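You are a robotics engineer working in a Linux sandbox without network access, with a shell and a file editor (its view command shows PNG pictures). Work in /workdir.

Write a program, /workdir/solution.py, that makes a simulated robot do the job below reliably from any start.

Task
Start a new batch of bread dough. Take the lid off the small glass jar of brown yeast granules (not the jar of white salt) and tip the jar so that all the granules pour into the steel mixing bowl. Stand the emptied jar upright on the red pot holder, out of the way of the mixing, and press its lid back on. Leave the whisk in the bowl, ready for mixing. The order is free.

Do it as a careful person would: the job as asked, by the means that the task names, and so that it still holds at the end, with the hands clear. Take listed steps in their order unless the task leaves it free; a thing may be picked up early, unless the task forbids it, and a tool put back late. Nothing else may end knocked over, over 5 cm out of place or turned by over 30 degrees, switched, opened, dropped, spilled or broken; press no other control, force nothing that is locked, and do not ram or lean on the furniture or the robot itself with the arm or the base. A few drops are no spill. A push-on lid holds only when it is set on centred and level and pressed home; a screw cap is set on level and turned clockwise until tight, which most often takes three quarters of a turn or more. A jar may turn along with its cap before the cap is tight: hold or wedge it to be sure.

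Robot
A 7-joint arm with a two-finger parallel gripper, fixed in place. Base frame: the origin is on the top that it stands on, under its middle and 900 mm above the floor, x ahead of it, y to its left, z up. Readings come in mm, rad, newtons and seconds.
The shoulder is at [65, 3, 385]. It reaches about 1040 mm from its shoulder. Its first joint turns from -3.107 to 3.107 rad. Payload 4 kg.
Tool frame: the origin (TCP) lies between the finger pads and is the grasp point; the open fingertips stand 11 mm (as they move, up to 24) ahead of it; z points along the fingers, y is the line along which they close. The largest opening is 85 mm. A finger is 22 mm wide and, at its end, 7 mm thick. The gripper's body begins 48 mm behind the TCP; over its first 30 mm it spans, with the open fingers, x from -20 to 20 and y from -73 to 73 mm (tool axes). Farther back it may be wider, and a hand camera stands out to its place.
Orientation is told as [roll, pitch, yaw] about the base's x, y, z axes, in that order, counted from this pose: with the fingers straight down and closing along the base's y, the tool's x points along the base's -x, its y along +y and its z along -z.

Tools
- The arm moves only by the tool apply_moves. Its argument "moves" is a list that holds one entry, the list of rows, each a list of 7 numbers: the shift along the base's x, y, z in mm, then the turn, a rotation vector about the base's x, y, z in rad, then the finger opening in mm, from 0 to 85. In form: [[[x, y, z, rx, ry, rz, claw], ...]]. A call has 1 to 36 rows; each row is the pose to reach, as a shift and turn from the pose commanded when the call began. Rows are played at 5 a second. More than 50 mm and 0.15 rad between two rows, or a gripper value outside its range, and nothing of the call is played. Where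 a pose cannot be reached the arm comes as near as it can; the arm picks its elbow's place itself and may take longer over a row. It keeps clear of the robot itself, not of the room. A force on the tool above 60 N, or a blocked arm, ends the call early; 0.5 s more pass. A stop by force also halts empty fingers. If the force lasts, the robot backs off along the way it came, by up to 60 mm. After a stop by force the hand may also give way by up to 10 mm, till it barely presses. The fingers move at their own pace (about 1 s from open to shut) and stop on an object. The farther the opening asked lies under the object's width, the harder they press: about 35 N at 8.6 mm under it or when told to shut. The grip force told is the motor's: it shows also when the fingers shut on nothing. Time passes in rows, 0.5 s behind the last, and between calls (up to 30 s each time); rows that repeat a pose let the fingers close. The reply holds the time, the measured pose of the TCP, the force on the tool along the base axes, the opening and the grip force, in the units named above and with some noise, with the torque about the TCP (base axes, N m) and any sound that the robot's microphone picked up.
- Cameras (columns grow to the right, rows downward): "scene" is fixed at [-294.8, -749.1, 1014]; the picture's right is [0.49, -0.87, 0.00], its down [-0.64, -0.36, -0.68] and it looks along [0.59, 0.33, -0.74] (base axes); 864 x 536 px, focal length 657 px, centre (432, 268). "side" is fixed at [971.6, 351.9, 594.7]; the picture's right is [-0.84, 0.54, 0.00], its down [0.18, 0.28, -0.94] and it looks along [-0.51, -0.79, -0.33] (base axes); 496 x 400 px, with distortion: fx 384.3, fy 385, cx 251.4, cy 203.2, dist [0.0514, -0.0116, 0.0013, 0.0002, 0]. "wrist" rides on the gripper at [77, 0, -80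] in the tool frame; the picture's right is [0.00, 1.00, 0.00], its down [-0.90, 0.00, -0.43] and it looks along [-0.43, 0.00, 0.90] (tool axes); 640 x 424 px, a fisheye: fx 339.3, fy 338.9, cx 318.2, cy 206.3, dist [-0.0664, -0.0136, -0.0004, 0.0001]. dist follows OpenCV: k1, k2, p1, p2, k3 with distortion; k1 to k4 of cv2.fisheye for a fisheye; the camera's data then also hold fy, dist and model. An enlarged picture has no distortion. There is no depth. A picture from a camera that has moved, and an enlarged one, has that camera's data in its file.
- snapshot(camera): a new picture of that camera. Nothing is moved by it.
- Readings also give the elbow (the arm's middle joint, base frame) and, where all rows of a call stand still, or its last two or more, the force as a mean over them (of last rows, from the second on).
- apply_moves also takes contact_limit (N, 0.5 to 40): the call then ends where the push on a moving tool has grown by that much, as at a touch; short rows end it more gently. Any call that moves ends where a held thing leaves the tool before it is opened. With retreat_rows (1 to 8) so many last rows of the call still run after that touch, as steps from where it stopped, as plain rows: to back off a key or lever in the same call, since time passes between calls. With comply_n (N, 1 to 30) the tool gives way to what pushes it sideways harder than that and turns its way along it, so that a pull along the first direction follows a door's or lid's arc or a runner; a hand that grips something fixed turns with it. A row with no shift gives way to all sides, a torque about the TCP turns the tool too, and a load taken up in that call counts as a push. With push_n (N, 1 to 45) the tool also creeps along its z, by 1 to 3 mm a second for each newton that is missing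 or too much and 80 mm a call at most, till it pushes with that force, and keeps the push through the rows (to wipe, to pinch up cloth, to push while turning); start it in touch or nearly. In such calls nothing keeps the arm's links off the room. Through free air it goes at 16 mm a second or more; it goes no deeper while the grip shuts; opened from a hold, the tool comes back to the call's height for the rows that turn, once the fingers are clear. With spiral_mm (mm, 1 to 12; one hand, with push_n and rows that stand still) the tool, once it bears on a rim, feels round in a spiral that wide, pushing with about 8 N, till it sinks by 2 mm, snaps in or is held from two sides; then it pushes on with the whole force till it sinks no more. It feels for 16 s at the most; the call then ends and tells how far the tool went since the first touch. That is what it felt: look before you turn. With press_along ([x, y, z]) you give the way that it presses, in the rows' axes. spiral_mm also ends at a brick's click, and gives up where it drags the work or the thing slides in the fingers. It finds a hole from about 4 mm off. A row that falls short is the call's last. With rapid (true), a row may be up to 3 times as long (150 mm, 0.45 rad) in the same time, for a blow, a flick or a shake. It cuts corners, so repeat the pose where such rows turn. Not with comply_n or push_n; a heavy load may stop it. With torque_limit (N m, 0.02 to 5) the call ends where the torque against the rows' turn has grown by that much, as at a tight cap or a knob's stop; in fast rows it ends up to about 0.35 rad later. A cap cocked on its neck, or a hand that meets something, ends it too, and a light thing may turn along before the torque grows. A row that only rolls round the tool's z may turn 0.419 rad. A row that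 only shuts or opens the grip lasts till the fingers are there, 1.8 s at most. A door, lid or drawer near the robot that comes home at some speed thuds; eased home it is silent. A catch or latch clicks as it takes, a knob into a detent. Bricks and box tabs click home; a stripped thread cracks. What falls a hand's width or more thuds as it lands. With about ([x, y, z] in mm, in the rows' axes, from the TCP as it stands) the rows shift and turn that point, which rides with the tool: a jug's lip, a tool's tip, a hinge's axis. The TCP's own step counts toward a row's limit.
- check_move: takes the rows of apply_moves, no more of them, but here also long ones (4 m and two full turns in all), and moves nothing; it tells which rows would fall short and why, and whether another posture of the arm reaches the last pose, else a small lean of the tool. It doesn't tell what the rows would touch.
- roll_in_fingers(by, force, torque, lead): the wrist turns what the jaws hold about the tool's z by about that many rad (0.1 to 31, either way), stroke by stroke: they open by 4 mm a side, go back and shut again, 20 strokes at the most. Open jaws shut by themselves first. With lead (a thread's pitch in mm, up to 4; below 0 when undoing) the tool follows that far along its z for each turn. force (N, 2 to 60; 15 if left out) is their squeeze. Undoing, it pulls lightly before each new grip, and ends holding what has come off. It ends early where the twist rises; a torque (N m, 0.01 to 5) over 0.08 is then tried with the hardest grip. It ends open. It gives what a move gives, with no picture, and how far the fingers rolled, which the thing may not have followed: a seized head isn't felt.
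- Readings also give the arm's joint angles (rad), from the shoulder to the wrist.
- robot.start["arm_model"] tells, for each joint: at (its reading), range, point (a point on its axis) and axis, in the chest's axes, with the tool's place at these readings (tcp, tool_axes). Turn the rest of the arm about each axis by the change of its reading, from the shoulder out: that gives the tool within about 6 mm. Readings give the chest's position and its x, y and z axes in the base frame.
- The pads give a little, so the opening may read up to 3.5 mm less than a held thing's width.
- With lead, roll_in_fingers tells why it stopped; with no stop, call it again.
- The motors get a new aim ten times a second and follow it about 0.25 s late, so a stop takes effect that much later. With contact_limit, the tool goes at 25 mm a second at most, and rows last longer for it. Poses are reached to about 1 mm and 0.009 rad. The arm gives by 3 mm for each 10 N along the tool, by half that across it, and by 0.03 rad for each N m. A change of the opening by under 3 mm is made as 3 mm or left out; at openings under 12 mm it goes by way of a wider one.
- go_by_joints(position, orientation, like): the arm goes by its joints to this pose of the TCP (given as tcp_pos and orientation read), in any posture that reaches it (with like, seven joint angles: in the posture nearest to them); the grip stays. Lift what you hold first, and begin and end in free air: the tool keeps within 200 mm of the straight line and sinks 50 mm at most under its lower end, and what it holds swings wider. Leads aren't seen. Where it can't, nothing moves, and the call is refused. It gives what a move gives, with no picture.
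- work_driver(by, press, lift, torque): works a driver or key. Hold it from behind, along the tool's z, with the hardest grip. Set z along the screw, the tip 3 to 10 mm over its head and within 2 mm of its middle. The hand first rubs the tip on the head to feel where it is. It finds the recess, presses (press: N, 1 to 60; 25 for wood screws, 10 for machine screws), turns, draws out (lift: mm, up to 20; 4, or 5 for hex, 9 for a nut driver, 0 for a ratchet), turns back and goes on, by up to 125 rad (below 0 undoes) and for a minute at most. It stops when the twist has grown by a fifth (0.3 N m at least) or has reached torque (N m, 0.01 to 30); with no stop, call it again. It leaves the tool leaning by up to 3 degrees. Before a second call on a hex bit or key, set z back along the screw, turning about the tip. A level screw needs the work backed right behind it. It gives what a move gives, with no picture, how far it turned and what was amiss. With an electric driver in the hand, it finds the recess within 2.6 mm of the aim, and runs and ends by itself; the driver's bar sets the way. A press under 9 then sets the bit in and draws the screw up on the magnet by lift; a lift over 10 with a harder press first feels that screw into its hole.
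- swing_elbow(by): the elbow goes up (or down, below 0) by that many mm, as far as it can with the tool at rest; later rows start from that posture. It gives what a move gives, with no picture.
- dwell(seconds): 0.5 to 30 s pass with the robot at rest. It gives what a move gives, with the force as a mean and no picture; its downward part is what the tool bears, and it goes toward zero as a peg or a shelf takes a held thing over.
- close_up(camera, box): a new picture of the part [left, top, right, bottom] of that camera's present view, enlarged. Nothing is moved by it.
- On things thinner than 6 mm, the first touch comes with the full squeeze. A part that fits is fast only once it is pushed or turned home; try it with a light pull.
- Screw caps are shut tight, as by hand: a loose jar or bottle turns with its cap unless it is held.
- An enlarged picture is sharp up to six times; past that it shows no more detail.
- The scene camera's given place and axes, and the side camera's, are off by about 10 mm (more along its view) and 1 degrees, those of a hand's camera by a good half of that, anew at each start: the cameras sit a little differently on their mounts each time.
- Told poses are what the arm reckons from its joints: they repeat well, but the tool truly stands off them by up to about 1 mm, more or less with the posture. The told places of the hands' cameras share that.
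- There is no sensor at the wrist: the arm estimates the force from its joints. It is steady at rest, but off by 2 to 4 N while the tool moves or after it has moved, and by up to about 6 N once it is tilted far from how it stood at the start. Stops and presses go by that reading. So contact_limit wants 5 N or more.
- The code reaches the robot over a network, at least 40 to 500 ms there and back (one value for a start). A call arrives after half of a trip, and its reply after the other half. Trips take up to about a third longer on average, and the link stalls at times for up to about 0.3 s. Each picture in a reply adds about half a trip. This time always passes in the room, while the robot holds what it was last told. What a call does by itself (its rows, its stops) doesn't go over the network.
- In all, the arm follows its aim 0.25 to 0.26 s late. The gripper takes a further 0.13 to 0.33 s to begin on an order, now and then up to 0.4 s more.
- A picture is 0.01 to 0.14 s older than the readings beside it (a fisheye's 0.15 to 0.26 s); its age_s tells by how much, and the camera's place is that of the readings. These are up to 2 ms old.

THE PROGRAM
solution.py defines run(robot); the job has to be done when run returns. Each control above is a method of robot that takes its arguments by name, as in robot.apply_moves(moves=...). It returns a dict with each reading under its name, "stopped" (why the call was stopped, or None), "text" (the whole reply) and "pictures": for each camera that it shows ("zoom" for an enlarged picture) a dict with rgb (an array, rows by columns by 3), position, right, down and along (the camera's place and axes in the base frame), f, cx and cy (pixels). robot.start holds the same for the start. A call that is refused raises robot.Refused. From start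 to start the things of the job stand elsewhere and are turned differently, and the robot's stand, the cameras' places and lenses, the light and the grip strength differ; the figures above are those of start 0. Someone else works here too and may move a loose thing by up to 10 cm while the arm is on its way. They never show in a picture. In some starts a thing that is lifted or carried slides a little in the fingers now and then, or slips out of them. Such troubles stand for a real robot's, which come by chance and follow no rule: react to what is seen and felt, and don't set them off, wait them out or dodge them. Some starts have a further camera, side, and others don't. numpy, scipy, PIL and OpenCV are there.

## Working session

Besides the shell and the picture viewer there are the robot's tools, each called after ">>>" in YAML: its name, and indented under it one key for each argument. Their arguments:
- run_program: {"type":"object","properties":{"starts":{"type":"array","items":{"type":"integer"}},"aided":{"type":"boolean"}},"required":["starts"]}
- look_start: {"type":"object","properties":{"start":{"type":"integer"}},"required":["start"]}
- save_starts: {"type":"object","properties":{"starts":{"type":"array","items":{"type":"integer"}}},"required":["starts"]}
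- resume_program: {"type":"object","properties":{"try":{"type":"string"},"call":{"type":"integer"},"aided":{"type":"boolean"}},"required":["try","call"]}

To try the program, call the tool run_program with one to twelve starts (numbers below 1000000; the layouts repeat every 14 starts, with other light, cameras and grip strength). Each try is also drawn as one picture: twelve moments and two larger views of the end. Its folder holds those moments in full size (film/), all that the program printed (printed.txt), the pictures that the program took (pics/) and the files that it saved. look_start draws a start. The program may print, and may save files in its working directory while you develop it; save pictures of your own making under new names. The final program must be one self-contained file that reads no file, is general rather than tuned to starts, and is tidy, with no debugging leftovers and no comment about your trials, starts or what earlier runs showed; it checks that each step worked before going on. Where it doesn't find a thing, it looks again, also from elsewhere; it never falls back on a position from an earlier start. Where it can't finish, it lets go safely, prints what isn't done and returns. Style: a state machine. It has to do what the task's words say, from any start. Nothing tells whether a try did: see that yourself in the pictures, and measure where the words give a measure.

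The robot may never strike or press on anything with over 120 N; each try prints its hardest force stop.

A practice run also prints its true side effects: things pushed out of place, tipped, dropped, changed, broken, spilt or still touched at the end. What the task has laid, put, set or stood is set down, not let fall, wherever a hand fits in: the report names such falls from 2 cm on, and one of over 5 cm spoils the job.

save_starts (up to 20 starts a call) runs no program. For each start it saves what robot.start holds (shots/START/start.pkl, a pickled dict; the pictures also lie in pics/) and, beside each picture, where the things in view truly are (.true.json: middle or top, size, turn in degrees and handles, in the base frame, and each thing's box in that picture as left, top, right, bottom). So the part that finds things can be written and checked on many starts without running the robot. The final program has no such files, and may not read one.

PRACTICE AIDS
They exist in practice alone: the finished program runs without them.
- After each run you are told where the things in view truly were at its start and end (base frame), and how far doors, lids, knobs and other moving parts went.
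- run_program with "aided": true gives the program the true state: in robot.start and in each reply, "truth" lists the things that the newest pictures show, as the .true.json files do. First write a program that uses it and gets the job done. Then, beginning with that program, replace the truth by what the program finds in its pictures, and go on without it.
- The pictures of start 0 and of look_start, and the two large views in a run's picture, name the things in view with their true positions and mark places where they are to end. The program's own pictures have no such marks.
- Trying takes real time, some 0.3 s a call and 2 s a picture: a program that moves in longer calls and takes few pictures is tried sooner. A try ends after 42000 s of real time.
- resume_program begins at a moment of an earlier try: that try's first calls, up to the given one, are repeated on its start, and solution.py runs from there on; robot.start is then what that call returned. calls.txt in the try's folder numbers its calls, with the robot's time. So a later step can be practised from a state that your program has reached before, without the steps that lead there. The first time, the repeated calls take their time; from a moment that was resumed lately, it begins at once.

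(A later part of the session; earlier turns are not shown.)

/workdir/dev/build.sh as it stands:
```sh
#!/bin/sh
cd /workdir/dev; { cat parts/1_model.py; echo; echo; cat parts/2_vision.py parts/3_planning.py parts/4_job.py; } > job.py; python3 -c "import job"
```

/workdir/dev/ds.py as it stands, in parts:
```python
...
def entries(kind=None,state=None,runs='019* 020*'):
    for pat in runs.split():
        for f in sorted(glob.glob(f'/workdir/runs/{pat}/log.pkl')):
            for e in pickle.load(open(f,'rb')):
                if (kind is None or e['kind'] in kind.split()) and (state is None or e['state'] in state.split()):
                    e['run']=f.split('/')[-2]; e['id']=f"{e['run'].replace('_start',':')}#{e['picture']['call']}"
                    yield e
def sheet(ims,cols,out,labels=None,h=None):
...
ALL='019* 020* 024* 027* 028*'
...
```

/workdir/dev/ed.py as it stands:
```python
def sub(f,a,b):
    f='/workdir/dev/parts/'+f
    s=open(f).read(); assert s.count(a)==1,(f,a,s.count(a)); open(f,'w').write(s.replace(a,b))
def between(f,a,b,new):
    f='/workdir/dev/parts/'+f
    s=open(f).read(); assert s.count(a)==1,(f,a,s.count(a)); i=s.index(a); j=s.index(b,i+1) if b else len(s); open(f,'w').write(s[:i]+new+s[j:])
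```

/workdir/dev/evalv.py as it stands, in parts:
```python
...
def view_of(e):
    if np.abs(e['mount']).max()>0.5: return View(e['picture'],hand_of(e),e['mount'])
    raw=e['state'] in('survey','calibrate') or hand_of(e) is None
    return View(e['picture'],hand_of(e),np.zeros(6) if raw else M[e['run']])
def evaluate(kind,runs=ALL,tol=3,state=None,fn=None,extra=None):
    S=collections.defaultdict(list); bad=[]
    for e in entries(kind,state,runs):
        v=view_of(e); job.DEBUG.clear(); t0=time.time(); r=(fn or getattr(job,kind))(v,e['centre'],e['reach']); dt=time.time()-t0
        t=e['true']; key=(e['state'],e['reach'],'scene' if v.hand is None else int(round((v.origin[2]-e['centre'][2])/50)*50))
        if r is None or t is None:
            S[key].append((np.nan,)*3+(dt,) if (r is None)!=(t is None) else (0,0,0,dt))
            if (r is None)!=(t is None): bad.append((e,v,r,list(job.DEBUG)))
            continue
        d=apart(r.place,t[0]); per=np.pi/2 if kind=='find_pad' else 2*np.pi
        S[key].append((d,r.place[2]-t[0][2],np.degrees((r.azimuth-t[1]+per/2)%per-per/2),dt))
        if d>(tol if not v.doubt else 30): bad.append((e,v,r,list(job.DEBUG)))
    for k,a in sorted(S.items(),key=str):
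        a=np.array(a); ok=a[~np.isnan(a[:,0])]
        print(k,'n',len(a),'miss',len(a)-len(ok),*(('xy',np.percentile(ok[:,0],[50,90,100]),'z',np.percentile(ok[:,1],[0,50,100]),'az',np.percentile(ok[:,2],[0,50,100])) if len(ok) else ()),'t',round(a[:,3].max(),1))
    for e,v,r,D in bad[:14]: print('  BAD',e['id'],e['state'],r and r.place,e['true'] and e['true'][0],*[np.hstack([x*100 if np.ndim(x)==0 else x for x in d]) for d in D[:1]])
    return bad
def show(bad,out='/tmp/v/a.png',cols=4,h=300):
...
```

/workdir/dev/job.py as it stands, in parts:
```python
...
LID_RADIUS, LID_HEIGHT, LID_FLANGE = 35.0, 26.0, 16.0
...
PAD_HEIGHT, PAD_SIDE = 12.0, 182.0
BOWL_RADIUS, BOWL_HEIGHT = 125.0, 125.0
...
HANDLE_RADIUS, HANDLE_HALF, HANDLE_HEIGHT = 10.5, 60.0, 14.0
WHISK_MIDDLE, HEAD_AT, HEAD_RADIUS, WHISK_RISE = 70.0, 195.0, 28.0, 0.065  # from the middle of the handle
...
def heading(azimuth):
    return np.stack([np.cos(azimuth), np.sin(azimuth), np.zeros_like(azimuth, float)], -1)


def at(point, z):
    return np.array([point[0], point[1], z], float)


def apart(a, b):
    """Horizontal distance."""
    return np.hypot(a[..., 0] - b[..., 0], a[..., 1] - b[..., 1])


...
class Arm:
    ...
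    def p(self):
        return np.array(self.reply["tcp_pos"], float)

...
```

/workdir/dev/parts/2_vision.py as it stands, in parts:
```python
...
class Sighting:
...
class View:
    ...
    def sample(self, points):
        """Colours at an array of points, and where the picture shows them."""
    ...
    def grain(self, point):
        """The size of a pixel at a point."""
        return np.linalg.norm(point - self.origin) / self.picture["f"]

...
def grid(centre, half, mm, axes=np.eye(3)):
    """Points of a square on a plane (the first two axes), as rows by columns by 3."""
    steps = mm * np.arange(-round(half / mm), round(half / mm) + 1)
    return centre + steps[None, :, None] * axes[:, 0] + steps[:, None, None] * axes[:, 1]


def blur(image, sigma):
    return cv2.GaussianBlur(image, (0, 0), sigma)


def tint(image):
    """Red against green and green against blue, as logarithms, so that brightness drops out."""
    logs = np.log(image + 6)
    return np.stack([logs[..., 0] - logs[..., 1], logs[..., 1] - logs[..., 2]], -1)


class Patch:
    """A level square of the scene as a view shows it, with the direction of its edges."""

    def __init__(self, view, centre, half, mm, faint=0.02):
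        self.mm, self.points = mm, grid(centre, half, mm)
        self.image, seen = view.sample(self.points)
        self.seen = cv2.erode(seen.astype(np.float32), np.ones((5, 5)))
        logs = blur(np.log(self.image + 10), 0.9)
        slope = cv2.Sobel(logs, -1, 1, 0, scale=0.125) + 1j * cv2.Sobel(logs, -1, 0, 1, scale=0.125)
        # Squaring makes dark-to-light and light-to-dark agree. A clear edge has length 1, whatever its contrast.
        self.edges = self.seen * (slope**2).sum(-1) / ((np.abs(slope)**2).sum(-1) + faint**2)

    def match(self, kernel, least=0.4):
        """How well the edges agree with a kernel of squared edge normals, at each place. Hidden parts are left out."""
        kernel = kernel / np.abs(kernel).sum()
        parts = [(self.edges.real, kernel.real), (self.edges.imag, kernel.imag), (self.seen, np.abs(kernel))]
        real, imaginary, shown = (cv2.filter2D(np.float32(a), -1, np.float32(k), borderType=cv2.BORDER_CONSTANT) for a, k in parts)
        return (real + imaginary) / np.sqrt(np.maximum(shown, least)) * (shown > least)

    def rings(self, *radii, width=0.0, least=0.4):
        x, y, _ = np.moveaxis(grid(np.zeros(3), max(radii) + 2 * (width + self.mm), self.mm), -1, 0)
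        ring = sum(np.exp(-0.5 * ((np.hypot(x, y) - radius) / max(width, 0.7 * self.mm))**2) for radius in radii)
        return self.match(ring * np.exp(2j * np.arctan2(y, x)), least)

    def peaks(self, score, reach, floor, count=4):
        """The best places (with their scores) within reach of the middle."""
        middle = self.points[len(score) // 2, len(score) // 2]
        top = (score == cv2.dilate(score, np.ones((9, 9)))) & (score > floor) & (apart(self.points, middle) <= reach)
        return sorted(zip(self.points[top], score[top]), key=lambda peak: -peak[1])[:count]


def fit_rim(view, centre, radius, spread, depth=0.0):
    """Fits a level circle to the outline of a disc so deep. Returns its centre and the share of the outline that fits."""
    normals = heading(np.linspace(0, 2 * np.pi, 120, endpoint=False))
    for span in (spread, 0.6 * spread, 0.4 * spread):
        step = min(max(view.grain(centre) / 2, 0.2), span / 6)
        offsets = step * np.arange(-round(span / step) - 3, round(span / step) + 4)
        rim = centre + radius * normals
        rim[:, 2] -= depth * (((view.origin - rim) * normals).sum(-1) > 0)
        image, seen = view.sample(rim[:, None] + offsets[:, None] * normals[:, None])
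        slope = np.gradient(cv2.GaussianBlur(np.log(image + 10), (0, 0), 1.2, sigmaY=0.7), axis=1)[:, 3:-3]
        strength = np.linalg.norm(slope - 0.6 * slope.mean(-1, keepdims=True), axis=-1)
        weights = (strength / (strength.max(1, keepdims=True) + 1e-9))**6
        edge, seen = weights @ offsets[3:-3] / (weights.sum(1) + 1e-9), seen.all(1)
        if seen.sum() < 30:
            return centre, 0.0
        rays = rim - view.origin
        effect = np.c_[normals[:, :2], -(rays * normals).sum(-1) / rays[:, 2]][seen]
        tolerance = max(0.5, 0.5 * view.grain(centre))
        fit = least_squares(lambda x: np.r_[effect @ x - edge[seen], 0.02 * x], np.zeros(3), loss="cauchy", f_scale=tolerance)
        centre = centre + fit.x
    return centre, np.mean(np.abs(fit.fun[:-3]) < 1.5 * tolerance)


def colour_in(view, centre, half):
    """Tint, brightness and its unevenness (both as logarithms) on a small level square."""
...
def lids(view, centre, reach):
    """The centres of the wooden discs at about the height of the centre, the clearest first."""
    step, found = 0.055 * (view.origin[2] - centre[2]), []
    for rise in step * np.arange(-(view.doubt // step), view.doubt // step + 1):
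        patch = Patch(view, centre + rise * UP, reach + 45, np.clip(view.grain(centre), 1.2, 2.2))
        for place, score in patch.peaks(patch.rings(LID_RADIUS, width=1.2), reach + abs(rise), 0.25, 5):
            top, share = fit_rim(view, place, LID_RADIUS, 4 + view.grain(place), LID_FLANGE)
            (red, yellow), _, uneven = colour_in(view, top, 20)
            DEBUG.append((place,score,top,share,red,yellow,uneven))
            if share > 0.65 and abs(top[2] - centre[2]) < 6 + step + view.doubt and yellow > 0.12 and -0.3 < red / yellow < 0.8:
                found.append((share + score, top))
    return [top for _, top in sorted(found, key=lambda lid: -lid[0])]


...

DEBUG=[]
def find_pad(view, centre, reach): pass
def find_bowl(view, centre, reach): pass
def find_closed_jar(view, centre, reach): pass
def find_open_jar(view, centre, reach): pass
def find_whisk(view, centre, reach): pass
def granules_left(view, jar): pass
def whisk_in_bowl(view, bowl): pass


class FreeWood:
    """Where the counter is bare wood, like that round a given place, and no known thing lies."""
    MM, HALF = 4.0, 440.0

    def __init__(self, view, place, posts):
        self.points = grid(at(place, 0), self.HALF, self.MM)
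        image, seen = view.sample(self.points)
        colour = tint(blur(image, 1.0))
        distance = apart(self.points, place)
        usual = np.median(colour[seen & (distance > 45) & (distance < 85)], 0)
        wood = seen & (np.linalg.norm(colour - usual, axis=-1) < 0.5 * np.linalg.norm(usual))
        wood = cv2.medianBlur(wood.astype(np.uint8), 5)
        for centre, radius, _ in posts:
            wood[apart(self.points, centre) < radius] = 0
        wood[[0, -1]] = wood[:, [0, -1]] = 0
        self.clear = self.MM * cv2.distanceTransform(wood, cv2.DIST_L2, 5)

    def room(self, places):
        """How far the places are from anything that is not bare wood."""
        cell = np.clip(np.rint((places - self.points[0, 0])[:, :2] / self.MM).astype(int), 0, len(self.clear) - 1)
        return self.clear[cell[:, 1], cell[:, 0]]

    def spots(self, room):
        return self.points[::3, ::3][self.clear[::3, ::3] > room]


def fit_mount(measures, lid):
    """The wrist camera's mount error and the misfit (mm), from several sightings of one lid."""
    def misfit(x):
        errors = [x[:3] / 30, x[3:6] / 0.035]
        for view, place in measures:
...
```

View /tmp/v/a.png

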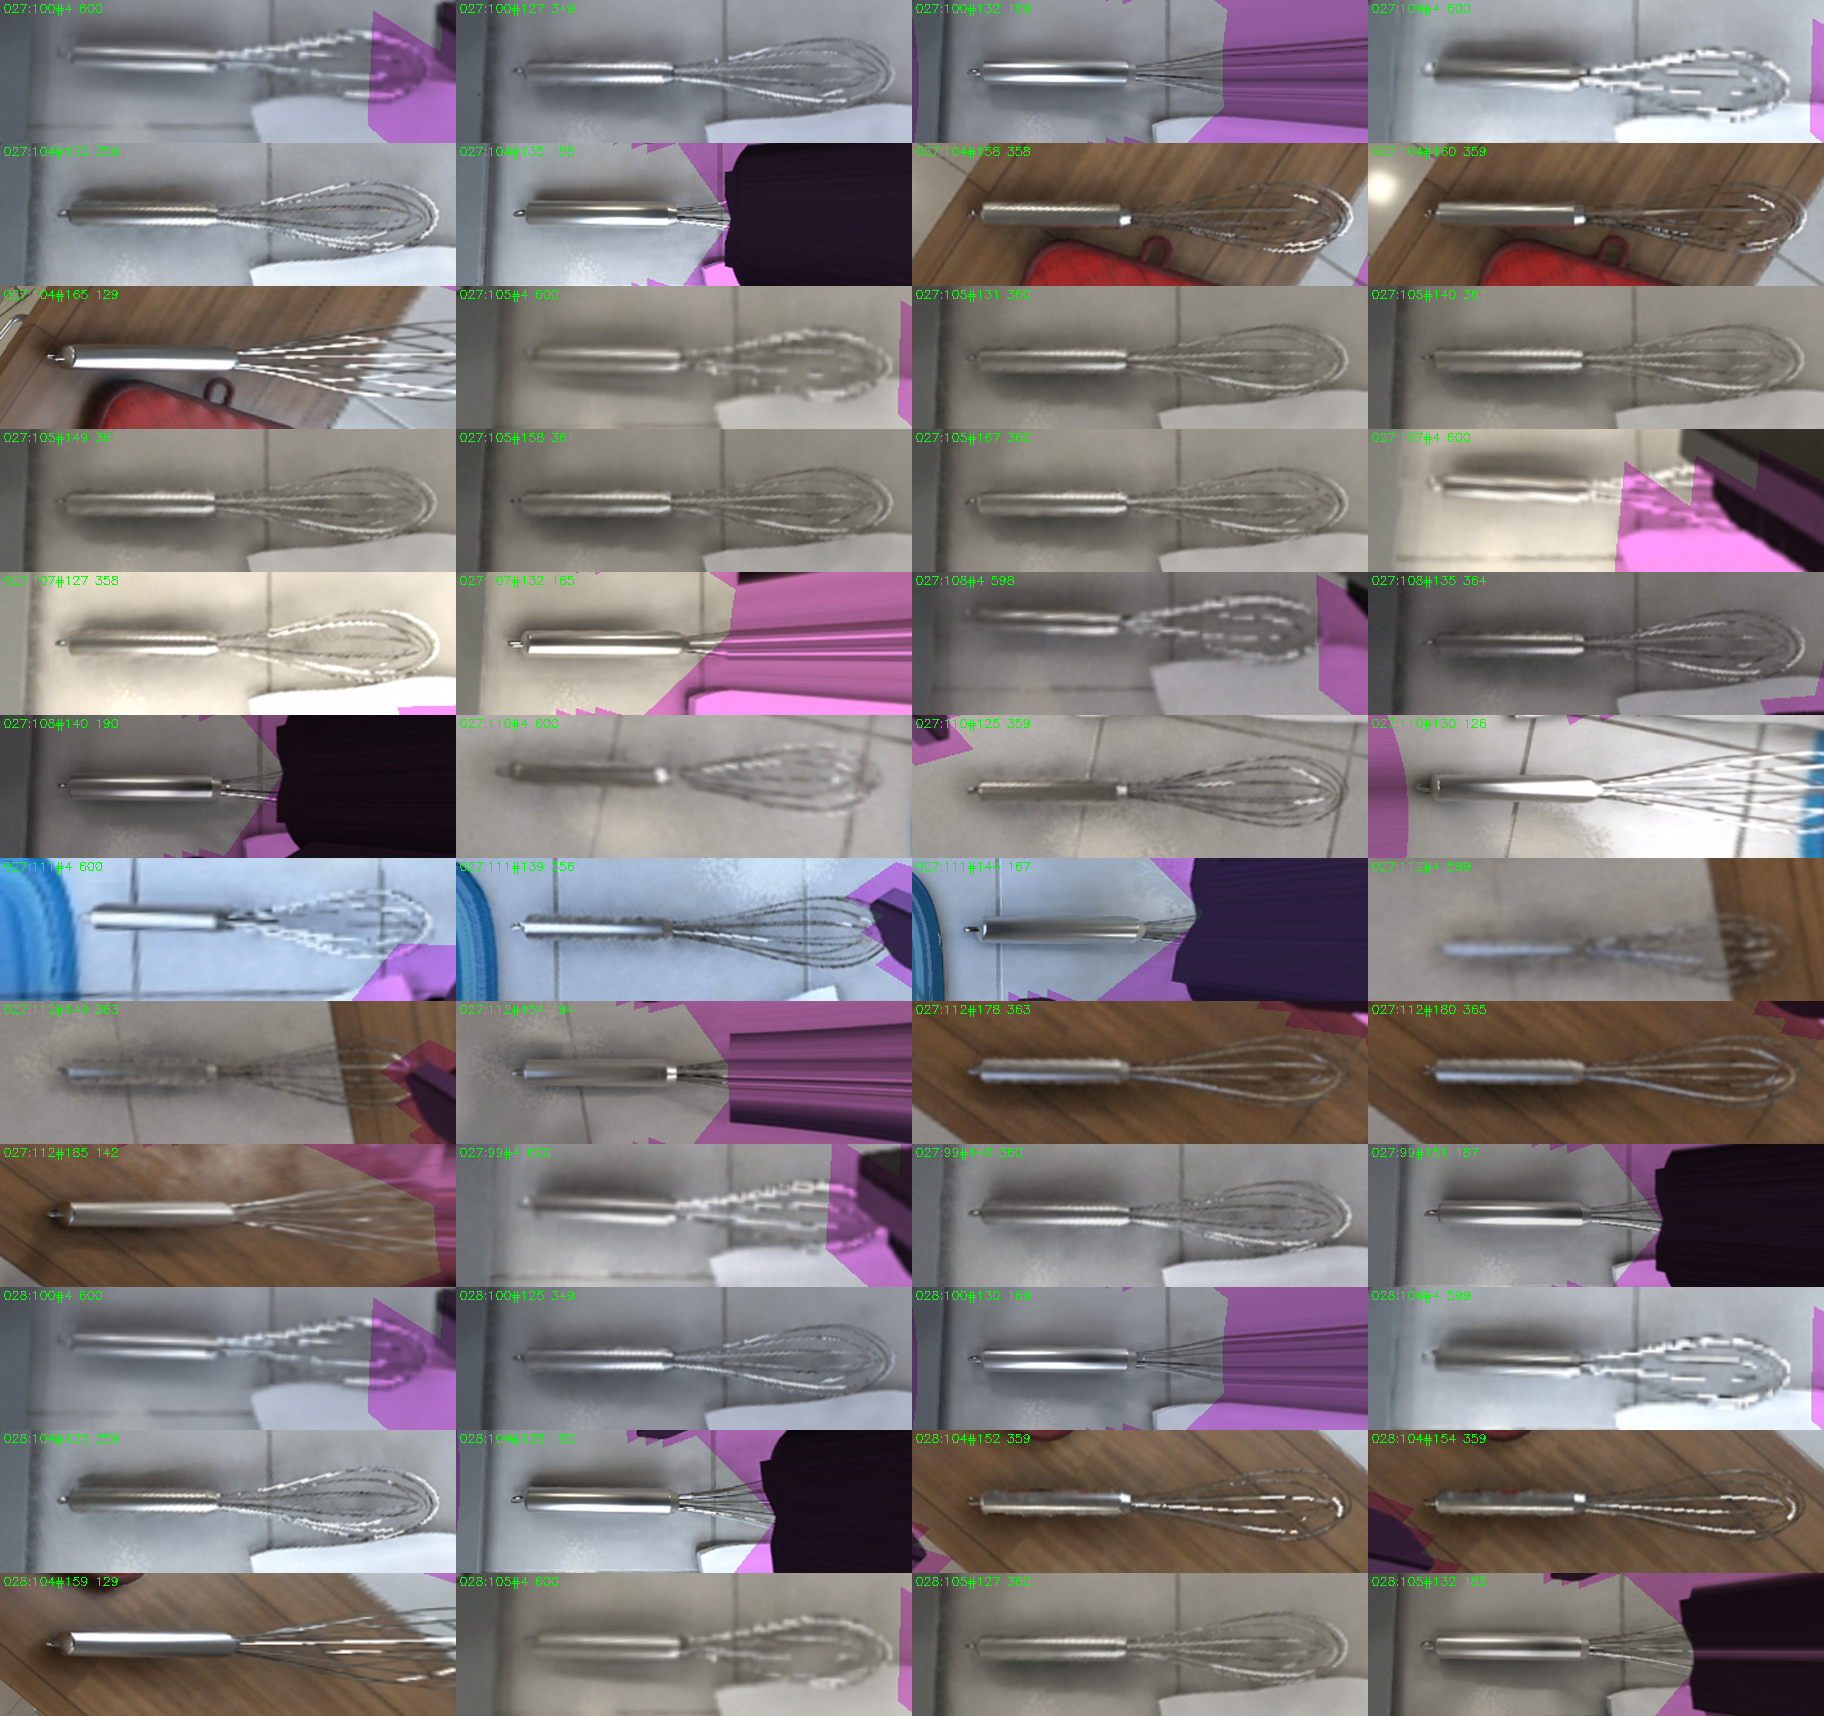

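```bash
cd /workdir/dev && cat > /tmp/e1.py <<'EOF'
from ed import *
between('2_vision.py','class Patch:','def fit_rim','''class Patch:
    """A level square of the scene as a view shows it, with the direction of its edges.

    The edges are found at the picture's own sharpness, and then averaged over cells of mm.
    """

    def __init__(self, view, centre, half, mm):
        pool = max(1, round(mm / max(view.grain(centre), 0.7)))
        self.mm, self.points = mm, grid(centre, half, mm)
        size = len(self.points)
        steps = mm * ((np.arange(size * pool) + 0.5) / pool - size / 2)
        image, seen = view.sample(centre + np.stack(np.broadcast_arrays(steps, steps[:, None], 0.0), -1))
        seen = cv2.erode(np.float32(seen), np.ones((5, 5)))
        logs = blur(np.log(image + 10), 0.9)
        slope = cv2.Sobel(logs, -1, 1, 0, scale=0.125) + 1j * cv2.Sobel(logs, -1, 0, 1, scale=0.125)
        # Squaring makes dark-to-light and light-to-dark agree. A clear edge has length 1, whatever its contrast.
        energy = (np.abs(slope)**2).sum(-1)
        edges = seen * (slope**2).sum(-1) / (energy + FAINT[0]**2 + FAINT[1] * np.median(energy[seen > 0] if seen.any() else 0))
        self.image, self.seen, real, imaginary = (cv2.resize(a, (size, size), interpolation=cv2.INTER_AREA)
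                                                  for a in (image, seen, edges.real, edges.imag))
        self.edges = real + 1j * imaginary

    def match(self, spots, values, least, field=None):
        """How well the edges (or another field) agree with values at spots (x + iy), at each place.

        Hidden parts are left out, as long as the least share shows.
        """
        half = int(np.abs(spots).max() / self.mm) + 3
        cells = np.rint(spots.imag / self.mm).astype(int) + half, np.rint(spots.real / self.mm).astype(int) + half
        kernel, field = np.zeros((2 * half + 1, 2 * half + 1), complex), self.edges if field is None else field
        np.add.at(kernel, cells, values / np.abs(values).sum())
        parts = [(field.real, kernel.real), (field.imag, kernel.imag), (self.seen, np.abs(kernel) / np.abs(kernel).sum())]
        real, imaginary, shown = (cv2.filter2D(np.float32(a), -1, blur(np.float32(k), 0.5), borderType=cv2.BORDER_CONSTANT)
                                  for a, k in parts)
        return (real + imaginary) / np.sqrt(np.maximum(shown, least)) * (shown > least)

    def rings(self, *radii, least=0.4):
        normals = np.exp(1j * np.linspace(0, 2 * np.pi, 720, endpoint=False))
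        return self.match(np.outer(radii, normals).ravel(), np.tile(normals**2, len(radii)), least)

    def peaks(self, score, reach, floor=-np.inf, count=4):
        """The best places (with their scores) within reach of the middle."""
        middle = self.points[len(score) // 2, len(score) // 2]
        score = np.where(apart(self.points, middle) <= reach, score, -1).astype(np.float32)
        top = (score == cv2.dilate(score, np.ones((9, 9)))) & (score > max(floor, -1))
        return sorted(zip(self.points[top], score[top]), key=lambda peak: -peak[1])[:count]

    def best_turned(self, spots, values, azimuths, reach, least, field=None):
        """The best match (score, sighting) of a pattern that may be turned."""
        found = []
        for azimuth in azimuths:
            spin = np.exp(1j * azimuth)
            score = self.match(spots * spin, values * (spin**2 if field is None else 1), least, field)
            found += [(best, Sighting(place, azimuth)) for place, best in self.peaks(score, reach, count=1)]
        return max(found, key=lambda match: match[0])


''')
sub('2_vision.py','patch.rings(LID_RADIUS, width=1.2)','patch.rings(LID_RADIUS - 0.8, LID_RADIUS + 0.8)')
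between('2_vision.py','DEBUG=[]','def find_closed_jar','''DEBUG=[]
FAINT=[0.008,3]
def redness(image):
    return tint(image) @ np.float32([1, -1])


def find_pad(view, centre, reach):
    patch = Patch(view, centre, reach + 150, 3.0 if reach < 200 else 6.0)
    x, y, _ = grid(np.zeros(3), 125, 1.5).reshape(-1, 3).T
    outside = np.hypot(*np.maximum(np.abs([x, y]) - PAD_SIDE / 2 + 28, 0)) - 28
    near = outside < 22
    red = patch.seen * np.clip(8 * (redness(patch.image) - 0.3), -1, 1)
    score, found = patch.best_turned((x + 1j * y)[near], np.where(outside < 0, 1.0, -1.0)[near],
                                     np.radians(np.arange(0, 90, 5)), reach, 0.35, red)
    DEBUG.append((score,))
    return found if score > 0.5 else None


def find_bowl(view, centre, reach):
    patch = Patch(view, centre, reach + 150, 2.0 if reach < 200 else 4.0)
    score = patch.rings(*np.arange(BOWL_RADIUS - 6, BOWL_RADIUS + 5, 2), least=0.3)
    for place, score in patch.peaks(score, reach, 0.0):
        tone, _, uneven = colour_in(view, place, 85)
        DEBUG.append((score,place,tone*100,uneven))
    for place, score in patch.peaks(patch.rings(*np.arange(BOWL_RADIUS - 6, BOWL_RADIUS + 5, 2), least=0.3), reach, 0.0):
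        return Sighting(place)
    return None


def whisk_pattern():
    """Spots on a whisk's edges (from its middle, head toward x) and their squared normals.

    Spots beside it count against, so that wood grain and straight edges do not match.
    """
    along = np.arange(-54.0, 233.0)
    wires = np.interp(along, [60, 100, 140, 175, 200, 218, 228, 233], [3, 11, 21.5, 27, 26, 20, 11, 0])
    width = np.where(along < 61, HANDLE_RADIUS, wires)
    spots, values = [], []
    for share, beside, weight in [(k, 0, 1.0) for k in (0.2, 0.5, 0.75, 0.9, 1.0)] + [(1.0, d, -1.0) for d in (8, 12, 16, 20)]:
        for side in (1, -1):
            tangent = 1 + 1j * side * share * np.gradient(wires)
            normal = 1j * side * tangent / np.abs(tangent)
            spots.append(along - WHISK_MIDDLE + 1j * side * share * width + beside * normal)
            values.append(weight * np.abs(tangent) * normal**2)
    across = 1j * np.arange(-HANDLE_RADIUS, HANDLE_RADIUS, 0.5)
    spots += [x - WHISK_MIDDLE + across for x in np.arange(-84, -68, 2.0)]
    values += [np.full(len(across), 0.8)] * 8
    return np.concatenate(spots), np.concatenate(values)


def find_whisk(view, centre, reach):
    pattern = whisk_pattern()
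    patch = Patch(view, centre, reach + 180, 4.5)
    s0, found = patch.best_turned(*pattern, np.radians(np.arange(0, 360, 5)), reach, 0.4)
    patch = Patch(view, found.place, 200, 1.5)
    score, found = patch.best_turned(*pattern, found.azimuth + np.radians(np.arange(-5, 5.1, 1)), 14, 0.4)
    DEBUG.append((score,s0))
    return found


''')
sub('2_vision.py','def find_whisk(view, centre, reach): pass\n','')
EOF
python3 /tmp/e1.py 2>&1 || (cp /tmp/e1.py ./e1.py && python3 e1.py); sh build.sh
cat >> evalv.py <<'EOF'
def scores(kind,runs=ALL,state=None,tol=10):
    S=collections.defaultdict(list)
    for e in entries(kind,state,runs):
        v=view_of(e); job.DEBUG.clear(); r=getattr(job,kind)(v,e['centre'],e['reach'])
        key=(e['state'],e['reach'],'scene' if v.hand is None else int(round((v.origin[2]-e['centre'][2])/50)*50))
        S[key].append(job.DEBUG[0][0] if job.DEBUG else 0)
    for k,a in sorted(S.items(),key=str): print(k,np.round(np.percentile(a,[0,10,50,100])*100))
EOF
python3 - <<'EOF'
import re
s=open('/workdir/dev/evalv.py').read()
s=s.replace("S[key].append((np.nan,)*3+(dt,) if (r is None)!=(t is None) else (0,0,0,dt))","S[key].append((np.nan,)*3+(dt,sc) if (r is None)!=(t is None) else (0,0,0,dt,sc))")
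s=s.replace("-per/2),dt))","-per/2),dt,sc))")
s=s.replace("        t=e['true']; key=","        sc=100*job.DEBUG[0][0] if job.DEBUG and np.ndim(job.DEBUG[0][0])==0 else 0\n        t=e['true']; key=")
s=s.replace("'t',round(a[:,3].max(),1))","'t',round(a[:,3].max(),1),'score',np.percentile(a[:,4],[0,10,50]))")
open('/workdir/dev/evalv.py','w').write(s)
EOF
python3 -c "
from evalv import *
bad=evaluate('find_pad',tol=8)
bad+=evaluate('find_bowl',tol=6)
show(bad[:16])
"
```

```text
Traceback (most recent call last):
  File "/tmp/e1.py", line 1, in <module>
    from ed import *
ModuleNotFoundError: No module named 'ed'
('check_jar', 130.0, 300) n 24 miss 0 xy [12.4 12.7 13.4] z [0. 0. 0.] az [-3.  2.  3.] t 0.3 score [88.9 89.4 90. ]
('stand_jar', 130.0, 200) n 16 miss 0 xy [12.  13.4 16.2] z [0. 0. 0.] az [-2.  1.  3.] t 0.3 score [57.2 59.6 61.8]
('stand_jar', 130.0, 250) n 1 miss 0 xy [12. 12. 12.] z [0. 0. 0.] az [1. 1. 1.] t 0.3 score [64.1 64.1 64.1]
('stand_jar', 130.0, 350) n 28 miss 0 xy [10.8 12.7 15.3] z [0. 0. 0.] az [-3.  0.  3.] t 0.2 score [80.6 83.3 91.3]
('stand_jar', 130.0, 400) n 1 miss 0 xy [9.5 9.5 9.5] z [0. 0. 0.] az [-3. -3. -3.] t 0.2 score [91.8 91.8 91.8]
('survey', 750.0, 600) n 36 miss 0 xy [17.6 26.3 29.5] z [0. 0. 0.] az [-3.  1.  3.] t 1.0 score [67.3 68.4 87.9]
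  BAD 019:4#62 stand_jar [414.  30.  12.] [423.  21.  12.] [82.5]
  BAD 019:4#73 check_jar [417.  33.  12.] [423.  21.  12.] [90.3]
  BAD 020:101#62 stand_jar [386.  39.  12.] [392.  30.  12.] [81.]
  BAD 020:101#73 check_jar [386.  39.  12.] [392.  30.  12.] [90.4]
  BAD 020:103#62 stand_jar [316.  18.  12.] [325.   9.  12.] [90.1]
  BAD 020:103#73 check_jar [316.  18.  12.] [325.   9.  12.] [90.5]
  BAD 020:104#61 stand_jar [539. -41.  12.] [530. -35.  12.] [91.1]
  BAD 020:104#72 check_jar [542. -38.  12.] [530. -35.  12.] [90.]
  BAD 020:105#60 stand_jar [458.  12.  12.] [449.  15.  12.] [91.8]
  BAD 020:105#71 check_jar [461.  12.  12.] [449.  15.  12.] [91.3]
  BAD 020:106#62 stand_jar [433.  63.  12.] [436.  54.  12.] [83.7]
  BAD 020:106#73 check_jar [436.  66.  12.] [436.  54.  12.] [90.6]
  BAD 020:107#62 stand_jar [238. 223.  12.] [229. 229.  12.] [80.6]
  BAD 020:107#73 check_jar [238. 223.  12.] [229. 229.  12.] [89.7]
('check_whisk', 130.0, 300) n 20 miss 0 xy [2.  3.6 4.5] z [0. 0. 0.] az [0. 0. 0.] t 0.1 score [43.3 43.9 48.9]
('pick_whisk', 130.0, 300) n 34 miss 0 xy [2.  2.8 3.6] z [0. 0. 0.] az [0. 0. 0.] t 0.1 score [46.7 50.3 56.4]
('pick_whisk', 130.0, 450) n 1 miss 0 xy [2. 2. 2.] z [0. 0. 0.] az [0. 0. 0.] t 0.1 score [59.5 59.5 59.5]
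('pick_whisk', 130.0, 500) n 19 miss 0 xy [2.  3.5 6. ] z [0. 0. 0.] az [0. 0. 0.] t 0.1 score [56.1 59.  67. ]
('place_whisk', 130.0, 250) n 10 miss 0 xy [  6.2  70.  110.3] z [0. 0. 0.] az [0. 0. 0.] t 0.1 score [ 3.7  8.1 28.8]
('place_whisk', 130.0, 300) n 21 miss 0 xy [  2.8  75.2 109.6] z [0. 0. 0.] az [0. 0. 0.] t 0.1 score [11.8 23.  42.7]
('pour', 130.0, 200) n 16 miss 0 xy [4.  6.3 8.2] z [0. 0. 0.] az [0. 0. 0.] t 0.2 score [35.  36.5 41.9]
('pour', 130.0, 250) n 20 miss 0 xy [4.  4.5 6. ] z [0. 0. 0.] az [0. 0. 0.] t 0.2 score [37.1 38.1 42.4]
('pour', 130.0, 300) n 66 miss 0 xy [4.  5.7 6.3] z [0. 0. 0.] az [0. 0. 0.] t 0.1 score [32.7 35.5 38.8]
('survey', 750.0, 'scene') n 36 miss 0 xy [  13.9   54.8 1109.2] z [0. 0. 0.] az [0. 0. 0.] t 0.4 score [24.7 50.  65.5]
('survey', 750.0, 450) n 6 miss 0 xy [11.2 16.3 19.3] z [0. 0. 0.] az [0. 0. 0.] t 0.6 score [51.2 54.6 59.5]
('survey', 750.0, 500) n 30 miss 0 xy [ 8.6 13.3 14.4] z [0. 0. 0.] az [0. 0. 0.] t 0.7 score [51.7 56.2 62.2]
  BAD 020:105#1 survey [1054.    0.  125.] [1053.   31.  125.] [  50.  1054.     0.   125.     2.6    6.1   32.1]
  BAD 020:107#1 survey [590. 680. 125.] [641. 700. 125.] [ 57.2 590.  680.  125.    3.5   7.5  37.8]
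  BAD 020:98#1 survey [-218. -172.  125.] [ 720. -764.  125.] [  34.2 -218.  -172.   125.   -45.4  -29.     9.1]
  BAD 024:100#96 pour [986.  40. 125.] [992.  42. 125.] [ 44.  986.   40.  125.   -1.2  -2.3  35.7]
  BAD 024:100#98 pour [986.  40. 125.] [992.  42. 125.] [ 44.8 986.   40.  125.   -1.8  -3.5  35.4]
  BAD 024:102#98 pour [944. -12. 125.] [950. -10. 125.] [ 38.1 944.  -12.  125.    5.1   4.6  37.2]
  BAD 024:102#172 place_whisk [ 958. -120.  125.] [950. -10. 125.] [   3.7  958.  -120.   125.     1.1   -0.7   23.6]
  BAD 024:105#1 survey [1054.    0.  125.] [1053.   31.  125.] [  50.  1054.     0.   125.     2.6    6.1   32.1]
  BAD 024:109#96 pour [894.  -8. 125.] [900. -10. 125.] [ 44.2 894.   -8.  125.    2.2   2.1  35.7]
  BAD 024:109#98 pour [892.  -8. 125.] [900. -10. 125.] [ 45.9 892.   -8.  125.    1.6   1.2  37.8]
  BAD 024:109#173 place_whisk [928.  96. 125.] [900. -10. 125.] [ 11.8 928.   96.  125.    3.    2.9  23.2]
  BAD 024:111#127 place_whisk [740. 638. 125.] [680. 690. 125.] [ 23. 740. 638. 125.   0.   0.   0.]
  BAD 024:98#1 survey [-218. -172.  125.] [ 720. -764.  125.] [  34.2 -218.  -172.   125.   -45.4  -29.     9.1]
  BAD 024:98#202 place_whisk [ 690. -804.  125.] [ 720. -764.  125.] [  30.7  690.  -804.   125.     0.4    3.8   27.9]
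```

```bash
cd /workdir/dev && rm e1.py; python3 -c "
from evalv import *
P=collections.defaultdict(list)
rs=np.arange(108,140,2.)
n=heading(np.linspace(0,2*np.pi,360))
for e in entries('find_bowl','pour pick_whisk place_whisk check_whisk','027* 028*'):
    v=view_of(e); c=e['true'][0]; p=Patch(v,c,150,1.0)
    row=[]
    for r in rs:
        q=np.rint(r*n[:,:2]).astype(int)+150
        z=(p.edges[q[:,1],q[:,0]]*np.conj((n[:,0]+1j*n[:,1])**2)).real; s=p.seen[q[:,1],q[:,0]]
        row.append(z.sum()/max(s.sum(),1))
    P[e['state']].append(row)
print(rs)
for k,a in P.items(): print(k,np.round(np.mean(a,0)*100))
bad=evaluate('find_whisk',tol=4,runs='027* 028* 020*')
show(bad[:16])
"
```

```text
[108. 110. 112. 114. 116. 118. 120. 122. 124. 126. 128. 130. 132. 134. 136. 138.]
pour [-1. -1.  0.  6. 16. 31. 45. 52. 40. 28. 27. 48. 50. 32. 15.  6.]
pick_whisk [ 2.  2.  1.  1.  2. 17. 60. 83. 63. 35. 40. 65. 59. 24.  5. -3.]
place_whisk [ 2.  4.  7.  6.  5.  8. 21. 36. 40. 27. 27. 41. 38. 18.  4.  4.]
check_whisk [-2. -1. -1. -2. -2. 16. 52. 76. 55. 29. 36. 59. 56. 19.  0. -5.]
('pick_whisk', 130.0, 100) n 6 miss 0 xy [21.3 24.4 25.9] z [4. 4. 4.] az [0. 1. 1.] t 0.9 score [27.2 27.3 28.2]
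('pick_whisk', 130.0, 150) n 11 miss 0 xy [3.4 4.2 4.5] z [4. 4. 4.] az [-0.  0.  7.] t 1.0 score [21.5 23.6 26.8]
('pick_whisk', 130.0, 200) n 1 miss 0 xy [111. 111. 111.] z [4. 4. 4.] az [-6. -6. -6.] t 0.9 score [26.8 26.8 26.8]
('pick_whisk', 130.0, 350) n 47 miss 0 xy [  4.5 123.5 140.2] z [4. 4. 4.] az [ -2.   2. 178.] t 0.9 score [19.9 21.6 23.8]
('survey', 750.0, 600) n 27 miss 0 xy [685.4 832.5 916.2] z [4. 4. 4.] az [-144.  -51.  138.] t 5.9 score [22.6 23.3 28.5]
  BAD 027:100#4 survey [ 892.  -248.2   18. ] [ 755. -228.   14.] [24.4 29.1]
  BAD 027:104#4 survey [ 476.9 -116.1   18. ] [ 805. -228.   14.] [22.9 27.4]
  BAD 027:104#158 pick_whisk [423.2  12.7  18. ] [425.9  19.   14. ] [21.7 19.9]
  BAD 027:104#160 pick_whisk [424.4  14.5  18. ] [425.9  19.   14. ] [21.5 20. ]
  BAD 027:104#165 pick_whisk [413.9  -0.5  18. ] [425.9  19.   14. ] [27.2 25.2]
  BAD 027:105#4 survey [272.8  14.   18. ] [ 805. -228.   14.] [23.5 28.4]
  BAD 027:105#140 pick_whisk [ 808.  -223.5   18. ] [ 805. -228.   14.] [22.8 22.3]
  BAD 027:105#149 pick_whisk [ 802.  -223.5   18. ] [ 805. -228.   14.] [22.6 22.1]
  BAD 027:105#158 pick_whisk [ 805. -219.   18.] [ 805. -228.   14.] [22.  21.9]
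  BAD 027:105#167 pick_whisk [ 802.  -223.5   18. ] [ 805. -228.   14.] [23.2 22.5]
  BAD 027:107#4 survey [ 522.9 1043.8   18. ] [623.5 302.5  14. ] [29.8 28.8]
  BAD 027:107#127 pick_whisk [619.  305.5  18. ] [623.5 302.5  14. ] [22.  20.8]
  BAD 027:107#132 pick_whisk [623.5 307.   18. ] [623.5 302.5  14. ] [21.5 20.3]
  BAD 027:108#4 survey [1169.8  323.6   18. ] [ 755. -278.   14.] [28.5 27.6]
```

```bash
cd /workdir/dev && cat > vis_edges.py <<'EOF'
from evalv import *
def hsv(E): 
    return cv2.cvtColor(np.dstack([(np.angle(E)%(2*np.pi))/(2*np.pi)*179,np.full(E.shape,255),np.clip(np.abs(E),0,1)*255]).astype(np.uint8),cv2.COLOR_HSV2RGB)
if __name__=='__main__':
  ims=[];L=[]
  want='027:104#158 027:105#158 027:112#149 027:112#4 027:105#4 027:108#135'.split()
  for e in entries('find_whisk',None,'027*'):
    if e['id'] not in want: continue
    v=view_of(e); p,a=e['true']
    for F in ([0.008,3],[0.02,3],[0.035,3]):
        job.FAINT[:]=F
        P=Patch(v,at(p,18),200,1.5)
        if F[0]==0.008: ims.append(P.image);L.append(e['id'])
        ims.append(hsv(P.edges));L.append(str(F))
  sheet(ims,8,'/tmp/v/a.png',L,h=240)
EOF
python3 vis_edges.py
```

```text
(no output)
```

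View /tmp/v/a.png

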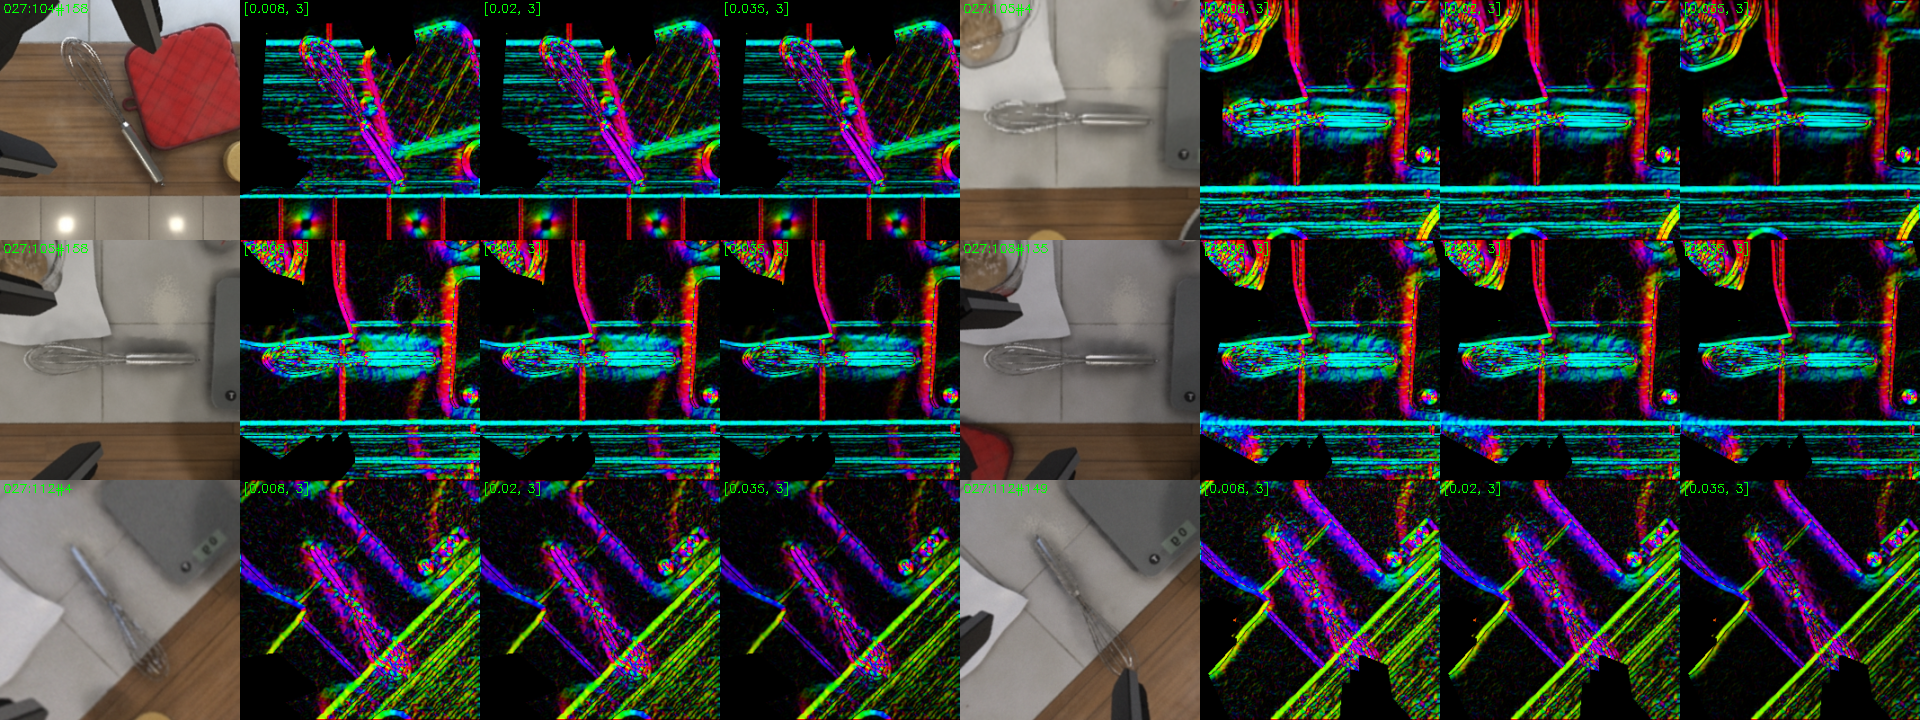

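```bash
cd /workdir/dev && cat > wexp.py <<'EOF'
from evalv import *
from scipy import fft
import sys
def edges_of(view,centre,half,mm,faint,hp):
    pool = max(1, round(mm / max(view.grain(centre), 0.7)))
    pts=grid(centre, half, mm); size=len(pts)
    steps = mm * ((np.arange(size * pool) + 0.5) / pool - size / 2)
    image, seen = view.sample(centre + np.stack(np.broadcast_arrays(steps, steps[:, None], 0.0), -1))
    seen = cv2.erode(np.float32(seen), np.ones((5, 5)))
    logs = blur(np.log(image + 10).mean(-1), 0.8)
    logs=logs-blur(logs,hp)
    slope = cv2.Sobel(logs, -1, 1, 0, scale=0.125) + 1j * cv2.Sobel(logs, -1, 0, 1, scale=0.125)
    sq=slope**2; sq=blur(sq.real,1.0)+1j*blur(sq.imag,1.0); en=blur(np.abs(slope)**2,1.0)
    E=seen*sq/(en+faint[0]**2+faint[1]*np.median(en[seen>0]))
    r=lambda a:cv2.resize(a,(size,size),interpolation=cv2.INTER_AREA)
    return pts,r(image),r(seen),r(E.real)+1j*r(E.imag)
if __name__=='__main__':
  from vis_edges import hsv
  ims=[];L=[]
  want='027:104#158 027:105#158 027:112#149 027:112#4 027:105#4 027:108#135'.split()
  for e in entries('find_whisk',None,'027*'):
    if e['id'] not in want: continue
    v=view_of(e); p,a=e['true']
    for F,hp in (([0.003,4],1.5),([0.003,12],1.5),([0.003,12],3)):
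        P,im,seen,E=edges_of(v,at(p,18),200,1.5,F,hp)
        if F[1]==4: ims.append(im);L.append(e['id'])
        ims.append(hsv(E));L.append(str(F))
  sheet(ims,8,'/tmp/v/a.png',L,h=240)
EOF
python3 wexp.py
```

```text
(no output)
```

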